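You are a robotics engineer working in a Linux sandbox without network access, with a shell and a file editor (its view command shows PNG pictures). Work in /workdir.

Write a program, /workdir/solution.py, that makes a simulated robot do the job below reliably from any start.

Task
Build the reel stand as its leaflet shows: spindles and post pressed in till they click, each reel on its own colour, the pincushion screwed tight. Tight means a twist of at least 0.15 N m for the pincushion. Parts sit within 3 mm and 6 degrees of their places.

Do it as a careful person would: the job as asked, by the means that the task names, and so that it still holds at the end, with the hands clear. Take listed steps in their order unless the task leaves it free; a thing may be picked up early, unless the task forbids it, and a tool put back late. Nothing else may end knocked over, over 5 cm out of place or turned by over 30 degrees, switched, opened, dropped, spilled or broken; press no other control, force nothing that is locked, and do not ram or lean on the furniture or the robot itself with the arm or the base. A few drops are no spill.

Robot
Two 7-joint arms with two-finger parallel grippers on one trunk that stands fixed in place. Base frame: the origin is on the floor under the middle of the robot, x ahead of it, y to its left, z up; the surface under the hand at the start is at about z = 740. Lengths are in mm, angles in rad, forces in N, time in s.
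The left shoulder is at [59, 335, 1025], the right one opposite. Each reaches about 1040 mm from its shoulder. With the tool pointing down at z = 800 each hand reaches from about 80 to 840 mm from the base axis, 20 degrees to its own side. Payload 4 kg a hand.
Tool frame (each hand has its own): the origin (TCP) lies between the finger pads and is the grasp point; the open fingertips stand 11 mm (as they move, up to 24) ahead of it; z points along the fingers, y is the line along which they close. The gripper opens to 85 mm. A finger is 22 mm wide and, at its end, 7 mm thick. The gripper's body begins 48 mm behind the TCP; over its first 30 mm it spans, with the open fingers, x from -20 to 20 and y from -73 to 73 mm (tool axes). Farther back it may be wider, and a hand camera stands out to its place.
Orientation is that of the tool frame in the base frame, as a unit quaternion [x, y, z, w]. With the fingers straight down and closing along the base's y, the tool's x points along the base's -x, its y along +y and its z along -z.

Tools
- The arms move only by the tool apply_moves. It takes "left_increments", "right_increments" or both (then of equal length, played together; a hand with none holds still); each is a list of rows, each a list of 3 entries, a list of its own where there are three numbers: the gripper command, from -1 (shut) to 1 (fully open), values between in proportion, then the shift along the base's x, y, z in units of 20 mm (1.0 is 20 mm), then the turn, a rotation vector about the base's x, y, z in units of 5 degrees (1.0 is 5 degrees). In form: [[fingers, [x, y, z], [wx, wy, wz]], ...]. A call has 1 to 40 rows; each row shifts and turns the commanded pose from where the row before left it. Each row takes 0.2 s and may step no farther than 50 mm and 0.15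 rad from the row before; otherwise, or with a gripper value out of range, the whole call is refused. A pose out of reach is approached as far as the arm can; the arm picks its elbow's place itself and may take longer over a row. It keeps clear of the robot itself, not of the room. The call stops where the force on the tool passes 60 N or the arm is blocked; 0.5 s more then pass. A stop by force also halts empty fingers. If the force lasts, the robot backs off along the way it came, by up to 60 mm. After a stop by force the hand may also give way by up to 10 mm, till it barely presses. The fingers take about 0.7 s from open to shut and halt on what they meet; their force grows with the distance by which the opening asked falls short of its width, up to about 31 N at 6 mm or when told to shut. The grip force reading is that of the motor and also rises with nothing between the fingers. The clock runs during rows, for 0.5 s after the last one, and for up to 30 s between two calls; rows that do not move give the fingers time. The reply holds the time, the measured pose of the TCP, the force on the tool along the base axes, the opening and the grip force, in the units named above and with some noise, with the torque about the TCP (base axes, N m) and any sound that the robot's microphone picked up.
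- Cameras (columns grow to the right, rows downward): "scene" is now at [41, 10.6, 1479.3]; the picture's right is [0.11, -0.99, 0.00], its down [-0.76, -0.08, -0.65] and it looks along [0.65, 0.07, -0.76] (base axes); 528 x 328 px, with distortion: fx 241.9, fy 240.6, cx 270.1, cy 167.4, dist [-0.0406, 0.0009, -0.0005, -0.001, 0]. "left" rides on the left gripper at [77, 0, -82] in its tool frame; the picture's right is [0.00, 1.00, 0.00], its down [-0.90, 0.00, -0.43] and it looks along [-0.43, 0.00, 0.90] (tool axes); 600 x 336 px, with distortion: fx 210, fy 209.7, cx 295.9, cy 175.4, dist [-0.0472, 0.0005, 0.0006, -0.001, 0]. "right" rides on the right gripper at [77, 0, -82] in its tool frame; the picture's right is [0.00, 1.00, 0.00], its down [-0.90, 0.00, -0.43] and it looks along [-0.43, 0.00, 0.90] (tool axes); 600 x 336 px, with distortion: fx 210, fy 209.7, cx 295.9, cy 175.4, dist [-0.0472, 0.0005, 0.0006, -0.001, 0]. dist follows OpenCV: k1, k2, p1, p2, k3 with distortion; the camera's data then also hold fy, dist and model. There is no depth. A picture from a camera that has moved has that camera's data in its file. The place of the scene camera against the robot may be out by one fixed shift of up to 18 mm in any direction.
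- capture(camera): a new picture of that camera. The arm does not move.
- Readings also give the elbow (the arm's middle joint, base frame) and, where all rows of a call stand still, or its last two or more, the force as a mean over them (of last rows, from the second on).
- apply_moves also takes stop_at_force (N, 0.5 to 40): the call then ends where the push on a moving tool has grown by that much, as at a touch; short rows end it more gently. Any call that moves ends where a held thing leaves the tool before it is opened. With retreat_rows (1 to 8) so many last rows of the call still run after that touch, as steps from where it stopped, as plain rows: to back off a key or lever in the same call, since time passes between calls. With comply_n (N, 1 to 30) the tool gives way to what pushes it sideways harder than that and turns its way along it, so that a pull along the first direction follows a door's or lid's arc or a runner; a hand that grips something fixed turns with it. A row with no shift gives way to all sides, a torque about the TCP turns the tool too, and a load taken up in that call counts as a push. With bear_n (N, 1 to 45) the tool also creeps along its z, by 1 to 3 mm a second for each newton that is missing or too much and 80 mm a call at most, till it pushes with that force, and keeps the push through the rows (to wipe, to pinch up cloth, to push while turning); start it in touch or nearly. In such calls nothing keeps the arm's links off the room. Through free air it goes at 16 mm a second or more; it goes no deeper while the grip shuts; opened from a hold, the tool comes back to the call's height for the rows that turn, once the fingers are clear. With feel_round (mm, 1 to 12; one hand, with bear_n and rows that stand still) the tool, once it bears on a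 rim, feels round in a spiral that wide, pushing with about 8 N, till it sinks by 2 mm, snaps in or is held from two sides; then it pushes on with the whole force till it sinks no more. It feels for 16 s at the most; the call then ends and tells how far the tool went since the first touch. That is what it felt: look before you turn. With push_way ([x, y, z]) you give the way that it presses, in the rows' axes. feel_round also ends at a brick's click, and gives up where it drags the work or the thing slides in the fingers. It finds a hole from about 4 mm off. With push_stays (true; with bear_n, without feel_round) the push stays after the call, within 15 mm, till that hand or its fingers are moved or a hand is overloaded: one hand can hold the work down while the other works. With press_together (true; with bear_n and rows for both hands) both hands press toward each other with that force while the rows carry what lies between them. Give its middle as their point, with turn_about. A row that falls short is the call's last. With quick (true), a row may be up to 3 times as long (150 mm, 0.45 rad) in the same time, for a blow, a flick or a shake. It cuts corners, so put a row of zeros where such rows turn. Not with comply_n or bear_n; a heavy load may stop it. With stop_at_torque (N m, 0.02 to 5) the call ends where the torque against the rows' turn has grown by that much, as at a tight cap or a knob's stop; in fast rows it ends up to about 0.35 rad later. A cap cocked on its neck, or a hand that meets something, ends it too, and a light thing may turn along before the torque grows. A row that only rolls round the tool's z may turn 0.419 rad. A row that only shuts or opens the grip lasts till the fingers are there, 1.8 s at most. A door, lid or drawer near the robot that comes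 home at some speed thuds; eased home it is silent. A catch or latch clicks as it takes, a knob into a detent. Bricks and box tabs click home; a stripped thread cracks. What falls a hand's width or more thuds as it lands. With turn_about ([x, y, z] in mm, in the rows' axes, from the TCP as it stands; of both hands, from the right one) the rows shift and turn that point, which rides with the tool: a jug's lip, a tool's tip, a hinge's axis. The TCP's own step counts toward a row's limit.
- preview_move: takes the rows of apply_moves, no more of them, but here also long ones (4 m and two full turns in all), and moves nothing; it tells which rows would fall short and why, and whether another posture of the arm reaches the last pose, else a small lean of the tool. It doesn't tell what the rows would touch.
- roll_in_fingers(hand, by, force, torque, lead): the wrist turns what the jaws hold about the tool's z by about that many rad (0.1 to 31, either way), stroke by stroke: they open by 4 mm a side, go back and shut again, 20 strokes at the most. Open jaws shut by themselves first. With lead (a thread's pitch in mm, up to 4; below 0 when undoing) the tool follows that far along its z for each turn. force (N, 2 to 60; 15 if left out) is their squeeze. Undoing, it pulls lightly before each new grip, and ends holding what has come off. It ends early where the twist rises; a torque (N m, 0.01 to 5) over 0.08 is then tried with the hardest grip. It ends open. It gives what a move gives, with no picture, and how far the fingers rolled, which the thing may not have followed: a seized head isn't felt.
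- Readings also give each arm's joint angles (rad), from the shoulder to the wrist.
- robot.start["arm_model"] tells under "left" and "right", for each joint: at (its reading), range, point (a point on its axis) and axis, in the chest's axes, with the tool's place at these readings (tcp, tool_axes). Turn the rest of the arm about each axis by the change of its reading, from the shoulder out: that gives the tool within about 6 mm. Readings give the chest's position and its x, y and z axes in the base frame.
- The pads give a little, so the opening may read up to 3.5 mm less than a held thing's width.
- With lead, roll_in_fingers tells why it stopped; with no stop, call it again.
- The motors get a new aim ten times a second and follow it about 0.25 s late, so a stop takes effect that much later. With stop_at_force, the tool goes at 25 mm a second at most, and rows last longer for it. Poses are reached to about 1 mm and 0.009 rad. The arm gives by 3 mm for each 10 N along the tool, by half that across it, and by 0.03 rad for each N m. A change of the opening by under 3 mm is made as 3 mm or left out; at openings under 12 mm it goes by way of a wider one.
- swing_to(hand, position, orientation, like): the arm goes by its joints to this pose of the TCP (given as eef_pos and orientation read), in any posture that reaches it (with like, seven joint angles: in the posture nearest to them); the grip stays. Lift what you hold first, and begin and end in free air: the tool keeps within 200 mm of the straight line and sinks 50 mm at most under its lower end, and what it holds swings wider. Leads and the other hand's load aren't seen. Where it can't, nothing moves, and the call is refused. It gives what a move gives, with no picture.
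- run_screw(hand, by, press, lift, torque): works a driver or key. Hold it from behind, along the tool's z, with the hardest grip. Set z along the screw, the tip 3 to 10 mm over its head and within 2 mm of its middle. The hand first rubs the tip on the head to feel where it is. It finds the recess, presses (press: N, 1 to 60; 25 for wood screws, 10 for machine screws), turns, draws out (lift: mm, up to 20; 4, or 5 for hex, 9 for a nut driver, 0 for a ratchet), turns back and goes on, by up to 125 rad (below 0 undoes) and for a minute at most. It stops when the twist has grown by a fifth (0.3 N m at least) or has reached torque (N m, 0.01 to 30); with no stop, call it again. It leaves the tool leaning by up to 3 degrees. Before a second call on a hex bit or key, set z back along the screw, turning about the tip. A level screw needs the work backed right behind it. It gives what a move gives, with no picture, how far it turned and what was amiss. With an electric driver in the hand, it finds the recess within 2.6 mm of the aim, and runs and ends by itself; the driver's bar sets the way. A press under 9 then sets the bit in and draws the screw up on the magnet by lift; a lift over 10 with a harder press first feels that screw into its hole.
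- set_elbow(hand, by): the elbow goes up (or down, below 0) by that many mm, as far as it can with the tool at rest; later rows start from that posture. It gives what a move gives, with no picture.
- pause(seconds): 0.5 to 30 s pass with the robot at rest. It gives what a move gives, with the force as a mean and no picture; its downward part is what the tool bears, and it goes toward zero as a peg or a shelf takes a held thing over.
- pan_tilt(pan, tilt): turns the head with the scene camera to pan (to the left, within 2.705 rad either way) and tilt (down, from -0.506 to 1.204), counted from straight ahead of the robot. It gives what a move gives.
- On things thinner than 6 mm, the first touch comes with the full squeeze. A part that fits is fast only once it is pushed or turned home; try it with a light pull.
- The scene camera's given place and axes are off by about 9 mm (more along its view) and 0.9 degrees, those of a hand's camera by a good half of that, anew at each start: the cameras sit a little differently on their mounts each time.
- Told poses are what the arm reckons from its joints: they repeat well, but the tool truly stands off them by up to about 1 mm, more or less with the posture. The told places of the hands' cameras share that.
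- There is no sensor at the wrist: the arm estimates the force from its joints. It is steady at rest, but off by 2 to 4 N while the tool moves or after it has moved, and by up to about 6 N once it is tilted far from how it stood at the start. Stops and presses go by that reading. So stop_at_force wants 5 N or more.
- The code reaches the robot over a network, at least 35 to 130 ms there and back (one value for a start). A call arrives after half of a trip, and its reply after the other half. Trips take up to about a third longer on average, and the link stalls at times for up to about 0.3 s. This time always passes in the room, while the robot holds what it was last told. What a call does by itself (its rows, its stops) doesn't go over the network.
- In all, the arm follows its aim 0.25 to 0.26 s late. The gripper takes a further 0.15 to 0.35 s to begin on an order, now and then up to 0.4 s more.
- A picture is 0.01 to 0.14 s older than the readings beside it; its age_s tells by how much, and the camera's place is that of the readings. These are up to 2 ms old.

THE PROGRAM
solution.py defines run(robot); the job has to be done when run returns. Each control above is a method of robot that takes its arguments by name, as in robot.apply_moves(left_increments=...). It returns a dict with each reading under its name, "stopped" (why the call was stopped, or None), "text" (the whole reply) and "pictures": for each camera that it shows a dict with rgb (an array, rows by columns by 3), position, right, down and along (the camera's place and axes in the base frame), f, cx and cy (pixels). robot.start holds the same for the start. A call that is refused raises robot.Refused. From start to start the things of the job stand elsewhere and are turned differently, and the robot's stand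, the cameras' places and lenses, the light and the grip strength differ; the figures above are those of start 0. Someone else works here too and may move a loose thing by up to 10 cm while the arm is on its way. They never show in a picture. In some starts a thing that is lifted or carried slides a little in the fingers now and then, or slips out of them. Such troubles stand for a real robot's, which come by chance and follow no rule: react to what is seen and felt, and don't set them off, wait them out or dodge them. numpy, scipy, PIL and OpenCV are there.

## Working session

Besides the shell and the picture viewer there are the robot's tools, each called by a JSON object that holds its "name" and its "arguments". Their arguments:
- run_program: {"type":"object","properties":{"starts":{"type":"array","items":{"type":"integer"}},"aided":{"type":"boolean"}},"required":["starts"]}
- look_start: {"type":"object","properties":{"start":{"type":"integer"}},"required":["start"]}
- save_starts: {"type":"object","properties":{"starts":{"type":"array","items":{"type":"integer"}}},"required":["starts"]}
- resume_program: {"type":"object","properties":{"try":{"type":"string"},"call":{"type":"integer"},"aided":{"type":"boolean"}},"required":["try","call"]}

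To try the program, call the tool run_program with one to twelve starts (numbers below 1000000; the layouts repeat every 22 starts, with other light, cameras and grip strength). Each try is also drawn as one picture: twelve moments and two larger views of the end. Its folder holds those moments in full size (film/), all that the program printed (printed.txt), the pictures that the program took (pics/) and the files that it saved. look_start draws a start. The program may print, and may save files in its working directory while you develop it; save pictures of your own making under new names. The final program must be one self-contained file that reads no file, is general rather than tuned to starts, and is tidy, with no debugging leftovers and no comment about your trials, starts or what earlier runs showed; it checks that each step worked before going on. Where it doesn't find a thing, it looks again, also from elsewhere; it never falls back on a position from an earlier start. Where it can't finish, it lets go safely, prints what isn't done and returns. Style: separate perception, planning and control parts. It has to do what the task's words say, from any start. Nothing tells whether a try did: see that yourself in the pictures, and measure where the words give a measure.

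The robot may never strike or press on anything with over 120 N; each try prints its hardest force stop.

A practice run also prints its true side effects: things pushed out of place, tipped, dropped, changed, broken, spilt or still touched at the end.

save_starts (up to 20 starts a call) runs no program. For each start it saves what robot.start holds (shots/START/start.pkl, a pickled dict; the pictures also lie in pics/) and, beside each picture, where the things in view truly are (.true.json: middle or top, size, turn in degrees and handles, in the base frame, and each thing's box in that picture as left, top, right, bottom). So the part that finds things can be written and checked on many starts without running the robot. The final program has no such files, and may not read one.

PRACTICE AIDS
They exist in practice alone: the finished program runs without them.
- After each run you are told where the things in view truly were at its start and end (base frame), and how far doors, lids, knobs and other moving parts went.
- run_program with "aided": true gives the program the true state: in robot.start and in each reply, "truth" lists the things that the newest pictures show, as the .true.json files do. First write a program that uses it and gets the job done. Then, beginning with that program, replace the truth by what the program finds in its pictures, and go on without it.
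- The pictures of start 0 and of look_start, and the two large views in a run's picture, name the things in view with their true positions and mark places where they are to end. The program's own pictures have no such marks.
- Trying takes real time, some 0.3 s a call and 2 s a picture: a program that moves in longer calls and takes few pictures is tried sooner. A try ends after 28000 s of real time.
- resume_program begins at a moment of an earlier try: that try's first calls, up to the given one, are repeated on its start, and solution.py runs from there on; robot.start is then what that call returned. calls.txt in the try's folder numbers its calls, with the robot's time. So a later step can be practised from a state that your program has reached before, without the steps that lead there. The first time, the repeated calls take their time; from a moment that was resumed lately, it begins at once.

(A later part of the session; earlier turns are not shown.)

```bash
cd /workdir && cat src/a_model.py src/b_view.py
```

```text
"""Builds the reel stand: spindles, reels, post, bobbin disc, bobbins, pincushion.

Lengths are in mm and angles in degrees unless a name says otherwise. The file has four parts:
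the shapes of things and hands, perception, planning and control.
"""
from collections import Counter
from contextlib import suppress
from copy import copy
from dataclasses import dataclass, field, replace
from functools import cache, cached_property, partial, reduce
from itertools import product
from operator import itemgetter

import cv2
import numpy as np
from scipy import ndimage
from scipy.optimize import least_squares, linear_sum_assignment
from scipy.spatial.transform import Rotation

# ======================================================================================
# Shapes
# ======================================================================================

UP = np.array([0.0, 0.0, 1.0])
TABLE_Z = 740.0
BASE_TOP = 22.0
TENON_TOP = 37.0
HOLE_FLOOR = 8.5
HOLE_CIRCLE = 78.0
PIN_CIRCLE = 38.0
RACK_TOP = 26.0
RACK_FLOOR = 6.0
RACK_PITCH = 40.0
SPINDLE_LENGTH = 75.0
REEL_HEIGHT = 46.0
FLANGE = 4.0
POST_SHOULDER = 95.0
POST_NECK = 115.0
POST_HEIGHT = 129.0
DISC_PLATE = 8.0
DISC_HEIGHT = 23.5
BOBBIN_HEIGHT = 11.5
CUSHION_RIM = 25.0
CUSHION_HEIGHT = 41.0
CUSHION_SEAT = 118.3
THREAD_LENGTH = 7.5
THREAD_LEAD = 1.25


def heading(angle):
    """Level unit vector(s) at that angle from the x axis."""
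    angle = np.radians(angle)
    return np.stack([np.cos(angle), np.sin(angle), np.zeros_like(angle)], -1)


def turn(angle):
    return Rotation.from_euler("z", angle, degrees=True)


def tipping(axis):
    """The shortest turn that brings the vertical onto an axis."""
    normal = np.cross(UP, axis)
    sine = np.linalg.norm(normal)
    return Rotation.from_rotvec(normal / (sine + 1e-12) * np.arctan2(sine, axis[2]))


def wrap(angle, period=360.0):
    return (angle + period / 2) % period - period / 2


@dataclass(frozen=True)
class Pose:
    pos: np.ndarray
    rot: Rotation = field(default_factory=Rotation.identity)

    def __call__(self, points):
        return np.asarray(points, float) @ self.rot.as_matrix().T + self.pos

    def __mul__(self, other):
        return Pose(self(other.pos), self.rot * other.rot)

    def inv(self):
        return Pose(-self.rot.inv().apply(self.pos), self.rot.inv())

    def shifted(self, by):
        return Pose(self.pos + by, self.rot)

    def turned(self, rot, about):
        return Pose(about + rot.apply(self.pos - about), rot * self.rot)

    @property
    def yaw(self):
        x_axis = self.rot.apply([1, 0, 0])
        return np.degrees(np.arctan2(x_axis[1], x_axis[0]))

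    @property
    def tilt(self):
        return np.degrees(np.arccos(np.clip(self.rot.apply(UP)[2], -1, 1)))


def upright(pos, yaw=0.0):
    return Pose(np.array(pos, float), turn(yaw))


def still_point(start, end, height):
    """The point at that height about which a thing has turned from one pose to another."""
    change = end * start.inv()
    rows = change.rot.as_matrix()[:2]
    return np.r_[np.linalg.solve(np.eye(2) - rows[:, :2], rows[:, 2] * height + change.pos[:2]), height]


@dataclass(frozen=True)
class Solid:
    """An upright cylinder (one half width) or box (two) in a thing's own frame."""
    half: tuple
    low: float
    high: float
    at: tuple = (0.0, 0.0)

    def distance(self, points):
        flat = np.abs(points[..., :2] - self.at)
        if len(self.half) == 1:
            flat = np.linalg.norm(flat, axis=-1, keepdims=True)
        height = np.maximum(self.low - points[..., 2:], points[..., 2:] - self.high)
        out = np.concatenate([flat - self.half, height], -1)
        return np.linalg.norm(np.maximum(out, 0), axis=-1) + np.minimum(out.max(-1), 0)

    def cuts(self, points, eye):
        """Which lines of sight from the points to an eye pass through the solid."""
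        middle = np.array([*self.at, (self.low + self.high) / 2])
        half = np.array([self.half[0], self.half[-1], (self.high - self.low) / 2]) - 0.15
        start, sight = points - middle, eye - points + 1e-9
        ends = np.stack([(-half - start) / sight, (half - start) / sight])
        enter = np.maximum(ends.min(0).max(-1), 1.5 / np.linalg.norm(sight, axis=-1))
        leave = np.minimum(ends.max(0).min(-1), 1)
        if len(self.half) == 2:
            return enter < leave
        start, sight = start[:, :2], sight[:, :2]
        closest = np.clip(-(start * sight).sum(1) / (sight * sight).sum(1), enter, leave)
        return (enter < leave) & (np.linalg.norm(start + closest[:, None] * sight, axis=1) < half[0])


PINS = PIN_CIRCLE * heading(np.arange(4) * 90.0)
HOLES = HOLE_CIRCLE * heading(np.arange(6) * 60.0)
SOLIDS = {
    "base": [Solid((105,), 0, BASE_TOP), Solid((8, 8), BASE_TOP, TENON_TOP)],
    "rack": [Solid((122, 20), 0, RACK_TOP)],
    "spindle": [Solid((4,), 1, SPINDLE_LENGTH - 4), Solid((0.5,), 0, SPINDLE_LENGTH)],
    "reel": [Solid((18,), 0, FLANGE), Solid((16.5,), FLANGE, REEL_HEIGHT - FLANGE),
             Solid((18,), REEL_HEIGHT - FLANGE, REEL_HEIGHT)],
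    "post": [Solid((14, 14), 0, POST_SHOULDER), Solid((8, 8), POST_SHOULDER, POST_NECK - 1.5),
             Solid((3.8,), POST_NECK - 1.5, POST_HEIGHT)],
    "disc": [Solid((52,), 0, DISC_PLATE), Solid((14, 14), DISC_PLATE, DISC_HEIGHT)]
            + [Solid((2.5,), DISC_PLATE, DISC_HEIGHT, tuple(pin[:2])) for pin in PINS],
    "bobbin": [Solid((10.5,), 0, BOBBIN_HEIGHT)],
    "cushion": [Solid((22,), 0, CUSHION_RIM), Solid((18,), CUSHION_RIM, 34),
                Solid((12,), 34, CUSHION_HEIGHT)],
}


@dataclass(eq=False)
class Thing:
    """A part; the origin of its pose is the middle of its foot. A reel knows its ring's number."""
    kind: str
    pose: Pose
    ring: int = -1

    def distance(self, points):
        local = self.pose.inv()(points)
        return np.min([solid.distance(local) for solid in SOLIDS[self.kind]], 0)

    def hides(self, points, eye):
        inverse = self.pose.inv()
        points, eye = inverse(points), inverse(eye)
        return np.any([solid.cuts(points, eye) for solid in SOLIDS[self.kind]], 0)

    @property
    def height(self):
        return max(solid.high for solid in SOLIDS[self.kind])

    @property
    def radius(self):
        return np.linalg.norm(SOLIDS[self.kind][0].half)

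    @property
    def lies(self):
        return self.pose.tilt > 45

    @property
    def propped(self):
        return self.lies and abs(self.pose.tilt - 90) > 10

    @property
    def middle(self):
        return self.pose(self.height / 2 * UP)

    @property
    def top(self):
        return self.middle + self.radius * UP if self.lies else self.pose(self.height * UP)

    @property
    def end_for_end(self):
        """Its pose with foot and top swapped."""
        return self.pose * Pose(self.height * UP, Rotation.from_quat([1, 0, 0, 0]))


def lying(kind, place, yaw, lean=0.0):
    """A thing on its side, with its middle over a place and its top toward yaw, raised by lean."""
    thing = Thing(kind, Pose(place, turn(yaw) * Rotation.from_euler("y", 90 - lean, degrees=True)))
    height = SOLIDS[kind][0].half[0] + abs(thing.middle - place)[2]
    thing.pose = thing.pose.shifted(place - thing.middle + height * UP)
    return thing


PAD_MIDDLE = np.array([0.0, 0.0, 5.5])
CAMERA_PLACE = np.array([77.0, 0.0, -82.0])
CAMERA_AXIS = np.array([-0.43, 0.0, 0.9])


def finger_advance(opening):
    """How far the fingers stand ahead of their fully open place."""
    return min(13.3, np.sqrt(57.15 ** 2 - (opening / 2 - 4.9) ** 2) - 43.05)


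def fingertips(opening):
    """The two corners of the pads' front edge, seen along the line on which they close."""
    return np.array([[x, 0, 11 + finger_advance(opening)] for x in (-11, 11)])


def block(front, back, steps):
    """Points filling a block between two faces (half width in x, least y, most y, z)."""
    u, v, w = np.meshgrid(np.linspace(-1, 1, steps[0]), np.linspace(0, 1, steps[1]),
                          np.linspace(0, 1, steps[2]))
    half, y0, y1, z = (np.outer(1 - w.ravel(), front) + np.outer(w.ravel(), back)).T
    return np.stack([u.ravel() * half, y0 + v.ravel() * (y1 - y0), z], -1)


def finger_blocks(opening):
    """The links of both fingers as clouds of points in the tool frame."""
    y, z = opening / 2, finger_advance(opening)
    links = [block((11, y, y + 7.5, z + 11), (11, y, y + 7.5, z - 27), (5, 2, 7)),
             block((8, y + 7, y + 13, z + 1), (8, y + 7, y + 15, z - 22), (3, 2, 4)),
             block((14, y + 1, y + 16, z - 26), (14, y + 1, y + 32, z - 42), (4, 4, 3)),
             block((20, y + 1, y + 14, z - 30), (20, 7, 22, -80), (5, 3, 7)),
             block((14, y + 14, y + 32, z - 36), (14, 48, 72, -85), (4, 3, 6))]
    return [link * [1, side, 1] for link in links for side in (1, -1)]


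@cache
def hand_points(opening):
    """Fingers, palm, wrist and camera as one cloud of points in the tool frame."""
    palm = block((20, -40, 40, -50), (38, -45, 45, -90), (5, 7, 4))
    wrist = block((42, -42, 42, -90), (50, -50, 50, -320), (5, 5, 10))
    camera = block((18, -25, 25, -72), (18, -25, 25, -110), (3, 4, 3)) + [80, 0, 0]
    return np.vstack(finger_blocks(opening) + [palm, wrist, camera])


# ======================================================================================
# Perception: pictures, edges and the fitting of outlines
# ======================================================================================

WOOD = np.array([0.75, 0.57, 0.34])
CHANNELS = {
    "any": lambda rgb: rgb,
    "light": lambda rgb: rgb.mean(-1, keepdims=True),
    "dark": lambda rgb: -rgb.mean(-1, keepdims=True),
    "blue": lambda rgb: rgb[..., 2:],
    "brass": lambda rgb: -rgb[..., 2:],
    "green": lambda rgb: rgb[..., 1:2],
    "yellow": lambda rgb: rgb[..., 1:2] - rgb[..., 2:],
    "vivid": lambda rgb: np.ptp(rgb, axis=-1, keepdims=True),
    "dull": lambda rgb: -np.ptp(rgb, axis=-1, keepdims=True),
    "pink": lambda rgb: np.minimum(rgb[..., :1] + rgb[..., 2:] - 2 * rgb[..., 1:2], 0.25),
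    "wood": lambda rgb: -np.linalg.norm(rgb - WOOD, axis=-1, keepdims=True),
}


class View:
    """A hand camera's picture with the pose of the tool that carried it."""

    def __init__(self, picture, tool, opening, mount):
        self.tool, self.opening = tool, opening
        axes = np.array([picture["right"], picture["down"], picture["along"]], float).T
        self.told = Pose(np.array(picture["position"], float), Rotation.from_matrix(axes))
        self.focal = np.array([picture["f"], picture.get("fy", picture["f"])])
        self.centre = np.array([picture["cx"], picture["cy"]])
        self.dist = np.array(picture.get("dist", np.zeros(5)), float)
        self.rgb = cv2.GaussianBlur(np.asarray(picture["rgb"], np.float32) / 255, (0, 0), 0.6)
        self.set_mount(mount)
        self.balance()

    def set_mount(self, mount):
        """Corrects the camera's told pose by a shift and a turn in its own axes."""
        self.camera = self.told * Pose(mount[:3], Rotation.from_rotvec(mount[3:]))
        self.axes = self.camera.rot.as_matrix()
        self.__dict__.pop("free", None)

    @cached_property
    def free(self):
        """1 where the picture isn't covered by the hand, else 0."""
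        free = np.pad(np.ones(np.subtract(self.rgb.shape[:2], 4), np.float32), 2)
        for link in finger_blocks(self.opening) + [block((0, -40, 40, -60), (35, -40, 40, -66), (3, 9, 2))]:
            hull = cv2.convexHull(self.project(self.tool(link)).round().astype(np.int32))
            cv2.fillConvexPoly(free, hull, 0)
        return free

    def balance(self):
        """Takes out exposure and colour cast by the wood of the table."""
        pixels = self.project(plane(np.arange(520, 840, 5), np.arange(-450, 450, 5), TABLE_Z))
        rgb = self.sample(pixels)[self.sample(pixels, self.free) > 0.5] + 1e-3
        green, blue = rgb[:, 1] / rgb[:, 0], rgb[:, 2] / rgb[:, 0]
        wood = rgb[(abs(green - 0.76) < 0.14) & (abs(blue - 0.45) < 0.17) & (rgb[:, 0] > 0.35)]
        if len(wood) > 100:
            self.rgb *= (WOOD / np.median(wood, 0)).astype(np.float32)

    def project(self, points):
        local = (points - self.camera.pos) @ self.axes
        depth = np.maximum(local[..., 2], 1)
        x, y = local[..., 0] / depth, local[..., 1] / depth
        r2 = np.minimum(x * x + y * y, 5)
        k1, k2, p1, p2, k3 = self.dist
        gain = 1 + r2 * (k1 + r2 * (k2 + r2 * k3))
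        bent = np.stack([x * gain + 2 * p1 * x * y + p2 * (r2 + 2 * x * x),
                         y * gain + 2 * p2 * x * y + p1 * (r2 + 2 * y * y)], -1)
        return bent * self.focal + self.centre

    def sample(self, pixels, image=None):
        image = self.rgb if image is None else image
        pixels = np.clip(pixels, -9, 9999).astype(np.float32)
        grid = pixels if pixels.ndim == 3 else pixels.reshape(-1, 1, 2)
        values = cv2.remap(image, grid, None, cv2.INTER_LINEAR)
        return values.reshape(pixels.shape[:-1] + image.shape[2:])

    def shows(self, points, things=()):
        """Which of the points are in the picture and behind neither a finger nor a thing."""
        seen = self.sample(self.project(points), self.free) > 0.9
        for thing in things:
            seen &= ~thing.hides(points, self.camera.pos)
        return seen


def plane(xs, ys, z):
    return np.stack(np.broadcast_arrays(xs[:, None], ys[None, :], z), -1).astype(float)


@dataclass
class Edge:
    """Points along an outline. Seen from above, the channel is higher to the left of it."""
    points: np.ndarray
    tangents: np.ndarray
    channel: str = "any"
    reach: float = np.inf

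    def seen_from(self, eye):
        return self


@dataclass
class Dome:
    """The outline of an upright spheroid, which depends on where it is seen from."""
    radius: float
    rise: float
    z: float
    channel: str

    def seen_from(self, eye):
        half = np.array([self.radius, self.radius, self.rise])
        eye = (eye - self.z * UP) / half
        away = np.linalg.norm(eye)
        facing = tipping(eye)
        rim = circle(np.sqrt(1 - away ** -2), 1 / away)
        return Edge(facing.apply(rim.points) * half + self.z * UP, facing.apply(rim.tangents), self.channel)


@dataclass
class Flank:
    """One side of a cylinder's outline, or of a band that spreads less far round toward the eye."""
    radius: float
    low: float
    high: float
    side: int
    channel: str
    spread: float

    def seen_from(self, eye):
        spread = min(np.arccos(min(self.radius / np.hypot(*eye[:2]), 1)), np.radians(self.spread))
        foot = self.radius * heading(np.degrees(np.arctan2(eye[1], eye[0]) + self.side * spread))
        return line(*[foot + self.low * UP, foot + self.high * UP][::self.side], self.channel, 12)


def flanks(radius, low, high, channel="any", spread=90):
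    return [Flank(radius, low, high, side, channel, spread) for side in (1, -1)]


def circle(radius, z, channel="any", at=(0, 0, 0), count=36):
    angles = np.arange(count) * 360.0 / count
    points = np.add(at, radius * heading(angles) + z * UP)
    return Edge(points, heading(angles + 90), channel, radius)


def line(start, end, channel="any", count=8):
    start, span = np.array(start, float), np.subtract(end, start)
    points = start + np.linspace(0.12, 0.88, count)[:, None] * span
    return Edge(points, np.tile(span / np.linalg.norm(span), (count, 1)), channel)


def corners(half, z):
    return np.array([[1, -1, 0], [1, 1, 0], [-1, 1, 0], [-1, -1, 0]]) * half + z * UP


def square(half, z, channel="any", count=8):
    ends = corners(half, z)
    return [line(ends[k - 1], ends[k], channel, count) for k in range(4)]


def uprights(half, low, high, count=10):
    return [line(a, b, count=count) for a, b in zip(corners(half, low), corners(half, high))]


def in_sight(view, edges, pose, things):
    """The stretches of the edges that the view shows."""
    eye = pose.inv()(view.camera.pos)
    edges = [edge.seen_from(eye) for edge in edges]
    seen = view.shows(pose(np.vstack([edge.points for edge in edges])), things)
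    parts = np.split(seen, np.cumsum([len(edge.points) for edge in edges])[:-1])
    return [replace(edge, points=edge.points[part], tangents=edge.tangents[part])
            for edge, part in zip(edges, parts) if part.any()]


def normals(view, points, tangents):
    """Pixels of the points and the directions, in the picture, to the right of the edge."""
    pixels = view.project(points)
    along = view.project(points + 0.1 * tangents) - pixels
    along /= np.linalg.norm(along, axis=-1, keepdims=True) + 1e-9
    return pixels, np.stack([-along[..., 1], along[..., 0]], -1)


def contrast(view, pixels, across, channel):
    """The step in the channel across an edge at these pixels."""
    step = CHANNELS[channel](view.sample(pixels - across)) \
        - CHANNELS[channel](view.sample(pixels + across))
    return np.linalg.norm(step, axis=-1) / np.sqrt(3) if channel == "any" else step[..., 0]


def trace(view, edges, pose, reach):
    """Finds each edge point in the picture, up to reach mm across the edge."""
    found = []
    for edge in edges:
        points = pose(edge.points)
        pixels, across = normals(view, points, pose.rot.apply(edge.tangents))
        scale = view.focal[0] / np.linalg.norm(points.mean(0) - view.camera.pos)
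        span = max(1.5, min(reach, edge.reach) * scale)
        steps = np.arange(-np.ceil(2 * span), np.ceil(2 * span) + 1) / 2
        probes = pixels[:, None] + across[:, None] * steps[:, None]
        strength = contrast(view, probes, across[:, None], edge.channel)
        left, mid, right = strength[:, :-2], strength[:, 1:-1], strength[:, 2:]
        peaks = np.where((mid >= left) & (mid > right), np.maximum(mid, 0), 0)
        best = (peaks * np.exp(-0.7 * (steps[1:-1] / span) ** 2)).argmax(1)
        left, mid, right, peak = (a[np.arange(len(best)), best] for a in (left, mid, right, peaks))
        shift = 0.25 * (right - left) / np.maximum(2 * mid - left - right, 1e-6)
        offset = steps[1:-1][best] + np.clip(shift, -0.25, 0.25)
        found.append((edge.points, pixels + across * offset[:, None], across,
                      np.clip((peak - 0.012) / 0.06, 0, 1)))
    return [np.concatenate(column) for column in zip(*found)]


def play(shift=(0, 0, 0), swing=(0, 0, 0), axes=Rotation.identity()):
    """The ways a pose may be off: expected shifts and turns along and about the axes."""
    ways = np.kron(np.eye(2), axes.as_matrix().T) * np.r_[shift, np.radians(swing)][:, None]
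    return ways[ways.any(1)]


def fit(views, edges, pose, ways, reach, things=(), kind=None, pivot=None):
    """Moves a pose till its edges lie on those in the views.

    Gives the pose and the share of the visible edge points that were met.
    """
    pivot = pose.pos if pivot is None else pivot

    def moved(x):
        twist = x @ ways
        return pose.turned(Rotation.from_rotvec(twist[3:]), pivot).shifted(twist[:3])

    def misses(x, traces):
        now = moved(x)
        return np.concatenate([((view.project(now(points)) - pixels) * across).sum(1)
                               for view, (points, pixels, across, _) in traces])

    x = np.zeros(len(ways))
    for span, spread in ((reach, 2.0), (reach / 2, 1.0), (reach / 4, 0.6), (0, 0.5)):
        now = moved(x)
        hiding = list(things) + ([Thing(kind, now)] if kind else [])
        seen = [(view, in_sight(view, edges, now, hiding)) for view in views]
        traces = [(view, trace(view, part, now, span)) for view, part in seen if part]
        if sum(len(found[0]) for _, found in traces) < 8:
            return pose, 0.0
        strength = np.concatenate([found[3] for _, found in traces])
        for _ in range(5):
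            miss = misses(x, traces)
            slope = np.stack([misses(x + 1e-3 * e, traces) - miss for e in np.eye(len(x))], 1) * 1e3
            weight = strength / (1 + (miss / spread) ** 2) / spread ** 2
            x = x - np.linalg.solve(slope.T * weight @ slope + np.eye(len(x)),
                                    slope.T * weight @ miss + x)
    return moved(x), float(np.mean(strength * (abs(misses(x, traces)) < 1)))


def edge_scores(views, edges, pose, shifts, things=(), kind=None):
    """How well the edges meet the views for each of many shifts of the pose."""
    total, count = np.zeros(len(shifts)), 0
    hiding = list(things) + ([Thing(kind, pose)] if kind else [])
    for view in views:
        for edge in in_sight(view, edges, pose, hiding):
            points = pose(edge.points) + shifts[:, None]
            pixels, across = normals(view, points, pose.rot.apply(edge.tangents))
            total += np.clip(contrast(view, pixels, across, edge.channel), -0.1, 0.1).sum(1)
            count += len(edge.points)
    return 10 * total / max(count, 8)


def around(reach, step=1.0):
    """Level shifts on a grid."""
    steps = np.arange(-reach, reach + step / 2, step)
    return plane(steps, steps, 0).reshape(-1, 3)
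```

```bash
cd /workdir && cat src/c_find.py src/d_parts.py | head -400
```

```text
# ======================================================================================
# Perception: the base and the cameras' mounts
# ======================================================================================

RING = [circle(21.3, BASE_TOP, "vivid", count=32)]


class Chart:
    """A level grid over the table on which views are laid out and compared."""

    def __init__(self, step):
        self.step = step
        self.xs, self.ys = np.arange(440, 900, step), np.arange(-640, 640, step)

    def lay(self, view, height, image):
        """An image as it falls on a level above the table, and where it is valid."""
        pixels = view.project(plane(self.xs, self.ys, TABLE_Z + height))
        return view.sample(pixels, image), view.sample(pixels, view.free)

    def ring_mean(self, values, valid, inner, outer, stretch=0, yaw=0):
        """The mean over a ring round each cell, and the share of the ring that is valid.

        The ring may be stretched to an oval, both ways along yaw.
        """
        offsets = around(np.ceil((outer + stretch) / self.step)) * self.step
        along, across, _ = abs(turn(-yaw).apply(offsets)).T
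        radius = np.hypot(np.maximum(along - stretch, 0), across).reshape(round(len(offsets) ** 0.5), -1)
        kernel = ((radius >= inner) & (radius <= outer)).astype(np.float32)
        share, total = (cv2.filter2D(a, -1, kernel / kernel.sum(), borderType=cv2.BORDER_CONSTANT)
                        for a in (valid, values * valid))
        return total / np.maximum(share, 0.05), share

    def standing_out(self, views, height, measure, inside, outside, cap, *oval):
        """By how much a measure of colour is higher in one ring than in another, over all views."""
        total = weight = 0
        for view in views:
            laid = self.lay(view, height, measure(view.rgb))
            (first, share), (second, rest) = (self.ring_mean(*laid, *r, *oval) for r in (inside, outside))
            away = np.hypot(self.xs[:, None] - view.camera.pos[0], self.ys - view.camera.pos[1])
            trust = (share > 0.75) * (rest > 0.4) / (1 + (away / 250) ** 4)
            total, weight = total + trust * np.clip(first - second, -cap, cap) / cap, weight + trust
        return total / (weight + 0.05)

    def peaks(self, score, least, apart):
        """Places and scores of the highest cells, the best first; of a flat top, its middle."""
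        score, found, cells = score.copy(), [], plane(self.xs, self.ys, TABLE_Z)
        while (top := score.max()) > least and len(found) < 24:
            away = np.linalg.norm(cells - cells[score == top][0], axis=-1)
            flat = (away < min(apart, 20)) & (score >= 0.95 * top)
            found.append((cells[flat].mean(0), float(top)))
            score[away < apart] = -np.inf
        return found

    def best_of(self, scores, least, apart):
        """The same over several layers of scores, each peak with the key of the layer that gives it."""
        for place, top in self.peaks(reduce(np.maximum, scores.values()), least, apart):
            cell = abs(self.xs - place[0]).argmin(), abs(self.ys - place[1]).argmin()
            yield place, top, max(scores, key=lambda key: scores[key][cell])

    def gather(self, layers, offsets):
        """For each cell, the mean of what several layers of scores hold, each at its offset from there."""
        steps = (offsets[:, :2] / self.step).round().astype(int)
        return np.mean([np.roll(layer, -step, (0, 1)) for layer, step in zip(layers, steps)], 0)

    def pattern(self, score, points, yaws, least):
        """The pose at which a set of points collects the highest mean score, or None."""
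        pose = None
        for yaw in yaws:
            mean = self.gather([score] * len(points), turn(yaw).apply(points))
            for place, least in self.peaks(mean, least, np.inf):
                pose = upright(place, yaw)
        return pose


def vividness(rgb):
    return np.ptp(rgb, axis=-1)


def spot_base(views):
    """A rough pose of the base by its six vivid rings, or None."""
    chart = Chart(3.0)
    rings = chart.standing_out(views, BASE_TOP, vividness, (8, 18), (24, 29), 0.2)
    return chart.pattern(rings, HOLES, range(0, 60, 3), 0.42)


def ring_pixels(view, base):
    """The middles of the rings that the view shows whole, by their number."""
    found = {}
    for k, place in enumerate(base(HOLES)):
        if view.shows(place + RING[0].points).mean() > 0.8:
            pose, met = fit([view], RING, upright(place), play((9, 9, 9)), 12)
            if met > 0.75:
                found[k] = view.project(pose(BASE_TOP * UP))
    return found


def finger_edges():
    """The outlines of the open fingers' pads and grey strips, in the tool frame."""
    lines = [((11, 43.75, 6), (11, 43.75, -25), "light", 12),
             ((11, 49, -25), (11, 49, -2), "light", 10),
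             ((11, 49, 8), (11, 43.75, 8), "blue", 5),
             ((9, 42.35, 10.1), (-7, 42.35, 10.1), "dark", 8),
             ((-10.55, 42.35, 4), (-10.55, 42.35, -22), "dark", 10)]
    mirror = np.array([1, -1, 1])
    return [line(a, b, channel, count) for a, b, channel, count in lines] \
        + [line(b * mirror, a * mirror, channel, count) for a, b, channel, count in lines]


def finger_pixels(views):
    """Where the open pads lie in the picture, as pairs of a tool point and its pixel."""
    view = copy(views[0])
    view.rgb = np.median([each.rgb for each in views], 0)
    view.free = np.ones_like(view.free)
    shifts = view.tool.rot.apply(around(6, 0.5)[:, [2, 0, 1]])
    start = view.tool.shifted(shifts[edge_scores([view], finger_edges(), view.tool, shifts).argmax()])
    pose, met = fit([view], finger_edges(), start, play((3, 3, 3), (0, 0, 0.3), view.tool.rot), 2.5)
    pads = np.array([[5.0, 44, -8], [5.0, -44, -8]])
    return list(zip(pads, view.project(pose(pads)))) if met > 0.7 else []


def calibrate(views, base):
    """Sets the mount of a camera's views by the base's rings and by its own fingers.

    Gives the mount, the base's pose and the remaining error in pixels.
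    """
    rings = [(view, ring_pixels(view, base)) for view in views]
    rings = [(view, found) for view, found in rings if len(found) >= 3]
    if len(rings) < 3:
        return np.zeros(6), base, np.inf

    def misses(x, fingers):
        for view in views:
            view.set_mount(x[:6])
        middles = upright(x[6:9], x[9])(HOLES + BASE_TOP * UP)
        slack = x[10:].reshape(-1, 3)
        seen = [view.project(middles[k] + off) - pixel
                for (view, found), off in zip(rings, slack) for k, pixel in found.items()]
        seen += [views[0].project(views[0].tool(point)) - pixel for point, pixel in fingers]
        return np.r_[np.ravel(seen) / 0.15, x[:3] / 6, x[3:6] / 0.015, slack.ravel() / 0.7,
                     (x[8] - TABLE_Z) / 3]

    x = np.r_[np.zeros(6), base.pos, base.yaw, np.zeros(3 * len(rings))]
    x = least_squares(misses, x, x_scale="jac", args=([],)).x
    x = least_squares(misses, x, x_scale="jac", loss="soft_l1", f_scale=3,
                      args=(finger_pixels(views),)).x
    error = 0.15 * np.median(abs(misses(x, [])[:2 * sum(len(found) for _, found in rings)]))
    return x[:6], upright(x[6:9], x[9]), error


# ======================================================================================
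# Perception: the parts
# ======================================================================================

RACK_HOLES = np.outer(np.arange(6) - 2.5, [RACK_PITCH, 0, 0])
RACK_RIM = corners(1, RACK_TOP) * [122, 20, 1]
OUTLINES = {
    "base": [circle(21.3, BASE_TOP, "vivid", hole, 24) for hole in HOLES]
            + [circle(105, BASE_TOP, "dull", count=90)],
    "rack": [line(RACK_RIM[k - 1], RACK_RIM[k], "blue", 8 if k % 2 else 30) for k in range(4)],
    "spindle": [circle(2.1, SPINDLE_LENGTH, "green", count=16)],
    "reel": [circle(18, REEL_HEIGHT), circle(5, REEL_HEIGHT, "dark", count=24)],
    "post": square(14, POST_SHOULDER) + square(8, POST_NECK - 1.5, count=5) + square(14, 0)
            + uprights(14, 0, POST_SHOULDER) + uprights(8, POST_SHOULDER, POST_NECK, 3)
            + [circle(3, POST_HEIGHT, count=12)],
    "disc": [circle(52, DISC_PLATE, count=48)] + square(8.5, DISC_HEIGHT, "dark", 5)
            + [circle(1.7, DISC_HEIGHT, "green", pin, 10) for pin in PINS],
    "bobbin": [circle(10.5, BOBBIN_HEIGHT), circle(3.2, BOBBIN_HEIGHT, "dark", count=18)],
    "cushion": [Dome(22.3, 17, CUSHION_RIM, "pink")],
}
FOOT_OUTLINES = {
    "spindle": [circle(4, 2, "brass", count=32)],
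    "reel": [circle(18, 0, "wood")],
    "bobbin": [circle(10.5, 0, "light")],
}
LYING_OUTLINES = {
    "spindle": flanks(4.2, 0, SPINDLE_LENGTH, "brass") + flanks(4, 0, SPINDLE_LENGTH, "green", 37)
               + [line((-4, 2, 2), (-4, -2, 2), "green", 10), line((-4, -2, 73), (-4, 2, 73), "green", 10)],
    "reel": flanks(16.5, FLANGE, REEL_HEIGHT - FLANGE)
            + [circle(18, z, count=24) for z in (0, FLANGE, REEL_HEIGHT - FLANGE, REEL_HEIGHT)],
    "post": OUTLINES["post"],
    "cushion": OUTLINES["cushion"] + flanks(22, 0, CUSHION_RIM) + [circle(22, z) for z in (0, 20)],
}
SYMMETRY = {"base": 60, "rack": 180, "post": 90, "disc": 90}
LEANS = (18, 25, 33)  # how steeply a long thing may lie, propped up at one end
SURE = 0.45  # the share of an outline that has to be met
FAIR = 0.3  # the same where the outline is faint, or so close that its edges are soft


def lightness(rgb):
    return rgb.mean(-1)


def blueness(rgb):
    return rgb[..., 2].copy()


def greyness(rgb):
    return rgb.min(-1) / (rgb.max(-1) + 0.05)


def pinkness(rgb):
    return np.minimum(rgb[..., 0] - rgb[..., 1], 2 * (rgb[..., 2] - rgb[..., 1]))


def yellowness(rgb):
    return rgb[..., 1] - rgb[..., 2]


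def dyedness(rgb):
    """How far a colour is from that of wood, whatever the light on it."""
    return np.linalg.norm(rgb / (rgb.sum(-1, keepdims=True) + 0.05) - WOOD / WOOD.sum(), axis=-1).astype(np.float32)


def nearest_views(views, point, count, things=()):
    """The views that show a point from closest by."""
    good = [view for view in views if view.shows(point + around(5, 5), things).mean() > 0.7]
    return sorted(good, key=lambda view: np.linalg.norm(view.camera.pos - point))[:count]


def settle(views, thing, reach, things=(), swing=0):
    """Fits a thing at rest to the views, up to reach mm and swing degrees from its pose.

    Gives the pose and the share of the outline that was met.
    """
    edges, pose = (LYING_OUTLINES if thing.lies else OUTLINES)[thing.kind], thing.pose
    others, turns = [other for other in things if other is not thing], thing.lies or thing.kind in SYMMETRY
    shifts, best = around(reach, 1.0 if reach < 7 or thing.kind == "spindle" else 1.5), -np.inf
    for angle in np.arange(-swing, swing + 1, 5.0) if turns else [0.0]:
        tried = thing.pose.turned(turn(angle), thing.middle)
        scores = edge_scores(views, edges, tried, shifts, others, thing.kind)
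        if scores.max() > best:
            best, pose = scores.max(), tried.shifted(shifts[scores.argmax()])
    ways = play((3, 3, 0), (0, 0, 4 * turns))
    return fit(views, edges, pose, ways, 2.5, others, thing.kind, pose(thing.height / 2 * UP))


def floors(things):
    """What a thing may come to rest on, with the height above the table: None is the table itself."""
    tops = [(thing, thing.pose(SOLIDS[thing.kind][0].high * UP)[2] - TABLE_Z)
            for thing in things if thing.kind in ("base", "disc")]
    return [(None, 0.0)] + tops


def settle_fallen(views, thing, things):
    """Fits a fallen thing to views from several sides; a long one may be propped up at one end."""
    others, (x, y, _) = [other for other in things if other is not thing], thing.pose.rot.apply(UP)

    def laid(height, lean):
        return lying(thing.kind, np.r_[thing.middle[:2], TABLE_Z + height], np.degrees(np.arctan2(y, x)), lean)

    fits = [settle(views, laid(height, 0), 12, others, 10) for floor, height in floors(others)
            if not floor or floor.distance(thing.middle) < thing.radius + 10]
    flat = max(met for _, met in fits)
    for lean in np.outer(LEANS, (1, -1)).ravel() if thing.kind in ("spindle", "post") else ():
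        pose, _ = settle(views, laid(0, lean), 12, others, 10)
        ways = np.vstack([play((3, 3, 4), (0, 0, 4)), play(swing=(0, 6, 0), axes=pose.rot)])
        pose, met = fit(views, LYING_OUTLINES[thing.kind], pose, ways, 3, others, thing.kind, laid(0, lean).middle)
        if met > flat + 0.12 and Thing(thing.kind, pose).propped:
            fits.append((pose, met))
    print("fallen", [(round(p.tilt), round(m, 2)) for p, m in fits])  # DEBUG
    return max(fits, key=itemgetter(1))


def spot_standing(views, kind, floor):
    """Places at a height above the table that look like a standing thing of that kind.

    Gives each as a thing, a score, and how far off its place and turn may be.
    """
    chart = Chart(2.0)

    def stands_out(height, *rings):
        return chart.standing_out(views, floor + height, *rings)

    if kind == "reel":
        score = np.minimum(stands_out(REEL_HEIGHT, lightness, (7, 16), (0, 3.5), 0.3),
                           2 * stands_out(REEL_HEIGHT, blueness, (8, 16), (20, 26), 0.1))
    elif kind == "bobbin":
        score = np.minimum(stands_out(BOBBIN_HEIGHT, greyness, (4, 9), (14, 20), 0.3),
                           stands_out(BOBBIN_HEIGHT, lightness, (5, 9), (0, 2), 0.15))
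    elif kind == "disc":
        score = stands_out(DISC_HEIGHT, lightness, (20, 48), (0, 7), 0.1)
        if not floor:
            score = np.minimum(score, stands_out(DISC_PLATE, vividness, (57, 66), (20, 48), 0.25))
    elif kind == "cushion":
        score = stands_out(CUSHION_RIM + 3, pinkness, (0, 20), (25, 32), 0.7)
    elif kind == "post":
        sides = np.mean([stands_out(z, blueness, (22, 30), (0, 10), 0.1) for z in (20, 50, 80)], 0)
        score = np.minimum(sides + 0.25, stands_out(POST_HEIGHT - 4, greyness, (0, 3), (7, 13), 0.2))
    else:
        return []
    return [(Thing(kind, upright(place + floor * UP)), score, 4, 45)
            for place, score in chart.peaks(score, 0.4, 1.6 * Thing(kind, upright(UP)).radius)]


def spot_lying(views, kind, floor):
    """The same for a thing that lies on its side."""
    chart = Chart(2.0)
    stands_out = partial(chart.standing_out, views, floor + SOLIDS[kind][0].half[0])
    if kind == "reel":
        score = stands_out(dyedness, (0, 14), (23, 29), 0.12)
        return [(lying(kind, place + floor * UP, 0), s, 4, 90) for place, s in chart.peaks(score, 0.4, 30)]
    if kind == "cushion":
        score = stands_out(pinkness, (0, 12), (24, 30), 0.7)
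        return [(lying(kind, place - 10 * heading(yaw) + floor * UP, yaw), s, 6, 20)
                for place, s in chart.peaks(score, 0.4, 40) for yaw in range(0, 360, 45)]
    if kind not in LYING_OUTLINES:
        return []
    rings = (yellowness, (0, 2), (6, 10), 0.25, 34) if kind == "spindle" else (blueness, (0, 11), (17, 22), 0.22, 34)
    found = []
    for place, score, yaw in chart.best_of({yaw: stands_out(*rings, yaw) for yaw in np.arange(0, 180, 7.5)}, 0.4, 40):
        ways = [(yaw, 0)] if kind == "spindle" else [(yaw, 17), (yaw + 180, 17)]
        found += [(lying(kind, place + neck * heading(way) + floor * UP, way), score, 6, 5) for way, neck in ways]
    return found


def spot_leaning(views, kind, floor):
    """The same for a spindle that lies with one end on the table and the other up on something."""
    if kind != "spindle" or floor:
        return []
    chart, scores = Chart(2.0), {}
    axis = np.outer(np.linspace(5, SPINDLE_LENGTH - 5, 7), UP)
    for lean in LEANS:
        points = lying(kind, np.zeros(3), 0, lean).pose(axis)
        layers = [chart.standing_out(views, height, yellowness, (0, 2), (6, 10), 0.17) for height in points[:, 2]]
        scores |= {(yaw, lean): chart.gather(layers, turn(yaw).apply(points)) for yaw in np.arange(0, 360, 7.5)}
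    return [(lying(kind, place, *way), score, 5, 5) for place, score, way in chart.best_of(scores, 0.4, 15)]


def find_things(views, kind, count, table, known, thorough):
    """Up to count things of a kind, clear of the known ones.

    They stand on the table. Where too few plainly do, a thorough search goes on to things that
    have fallen over or landed on the base or the disc.
    """
    found = {}
    for (floor, height), spot in product(floors(known), (spot_standing, spot_lying, spot_leaning)):
        for thing, score, reach, swing in spot(views, kind, height):
            inset = floor.radius - np.hypot(*(thing.middle - floor.middle)[:2]) if floor \
                else table.inset(thing.middle) + (0 if thing.lies else 25)
            if inset > 0 and not any(overlap(thing, other) for other in known if other is not floor):
                thing.pose, met = settle(nearest_views(views, thing.top, 3, known), thing, reach, known, swing)
                if DBG is not None: DBG.append((thing, score, met))  # DEBUG
                if met > SURE:
                    found[thing] = met * score * (1 if inset > 17 else 0.5)
        if not thorough or sum(worth > 0.6 for worth in found.values()) >= count:
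            break
    things = []
    for thing in sorted(found, key=found.get, reverse=True):
        if not any(overlap(thing, other) for other in things):
            things.append(thing)
    return things[:count]


DBG = None  # DEBUG
def overlap(thing, other):
    return other.distance(thing.middle if thing.lies else thing.pose(8 * UP)) < 0.6 * thing.radius


def find_rack(views):
    """The block that holds the spindles, found by its row of holes, or None."""
    chart = Chart(2.0)
    holes = chart.standing_out(views, RACK_TOP, blueness, (8, 16), (0, 4), 0.25)
    pose = chart.pattern(holes, RACK_HOLES, range(-90, 90, 1), 0.45)
    if pose is None:
        return None
    rack = Thing("rack", pose)
    rack.pose, met = settle(nearest_views(views, rack.top, 3), rack, 4)
    return rack if met > SURE else None


def rack_seats(rack):
    return [upright(foot) for foot in rack.pose(RACK_HOLES + RACK_FLOOR * UP)]


def find_spindles(views, rack, count, table, known, thorough):
    """The spindles in the rack, whose holes don't show black, and any that lie about."""
    def filled(spindle):
        mouth = spindle.pose((RACK_TOP - RACK_FLOOR) * UP)
        return np.median([view.sample(view.project(mouth + around(1.5, 1.5)))[:, 0].mean()
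                          for view in nearest_views(views, mouth, 3)] or 0)

    standing = sorted((Thing("spindle", seat) for seat in rack_seats(rack)), key=filled, reverse=True)[:count]
    doubtful = sum(filled(spindle) < 0.34 for spindle in standing)
    fallen = find_things(views, "spindle", doubtful, table, known, True) if doubtful and thorough else []
    return standing[:count - len(fallen)] + fallen


def settle_spindle(view, spindle, reach):
    """The pose of a spindle in the rack, leaning in its hole as its top shows, and the share met."""
    standing = Thing("spindle", upright(spindle.pose.pos))
    pose, met = settle([view], standing, reach)
    hole = standing.pose(10 * UP)
    return standing.pose.turned(tipping(pose(SPINDLE_LENGTH * UP) - hole), hole), met


def dome_first(views, spindle, carried):
    """The pose of a lying spindle with its domed end as its top.

    The sheen fades sooner at the dome than at the flat foot. In doubt it has toppled the way it
    was carried.
```

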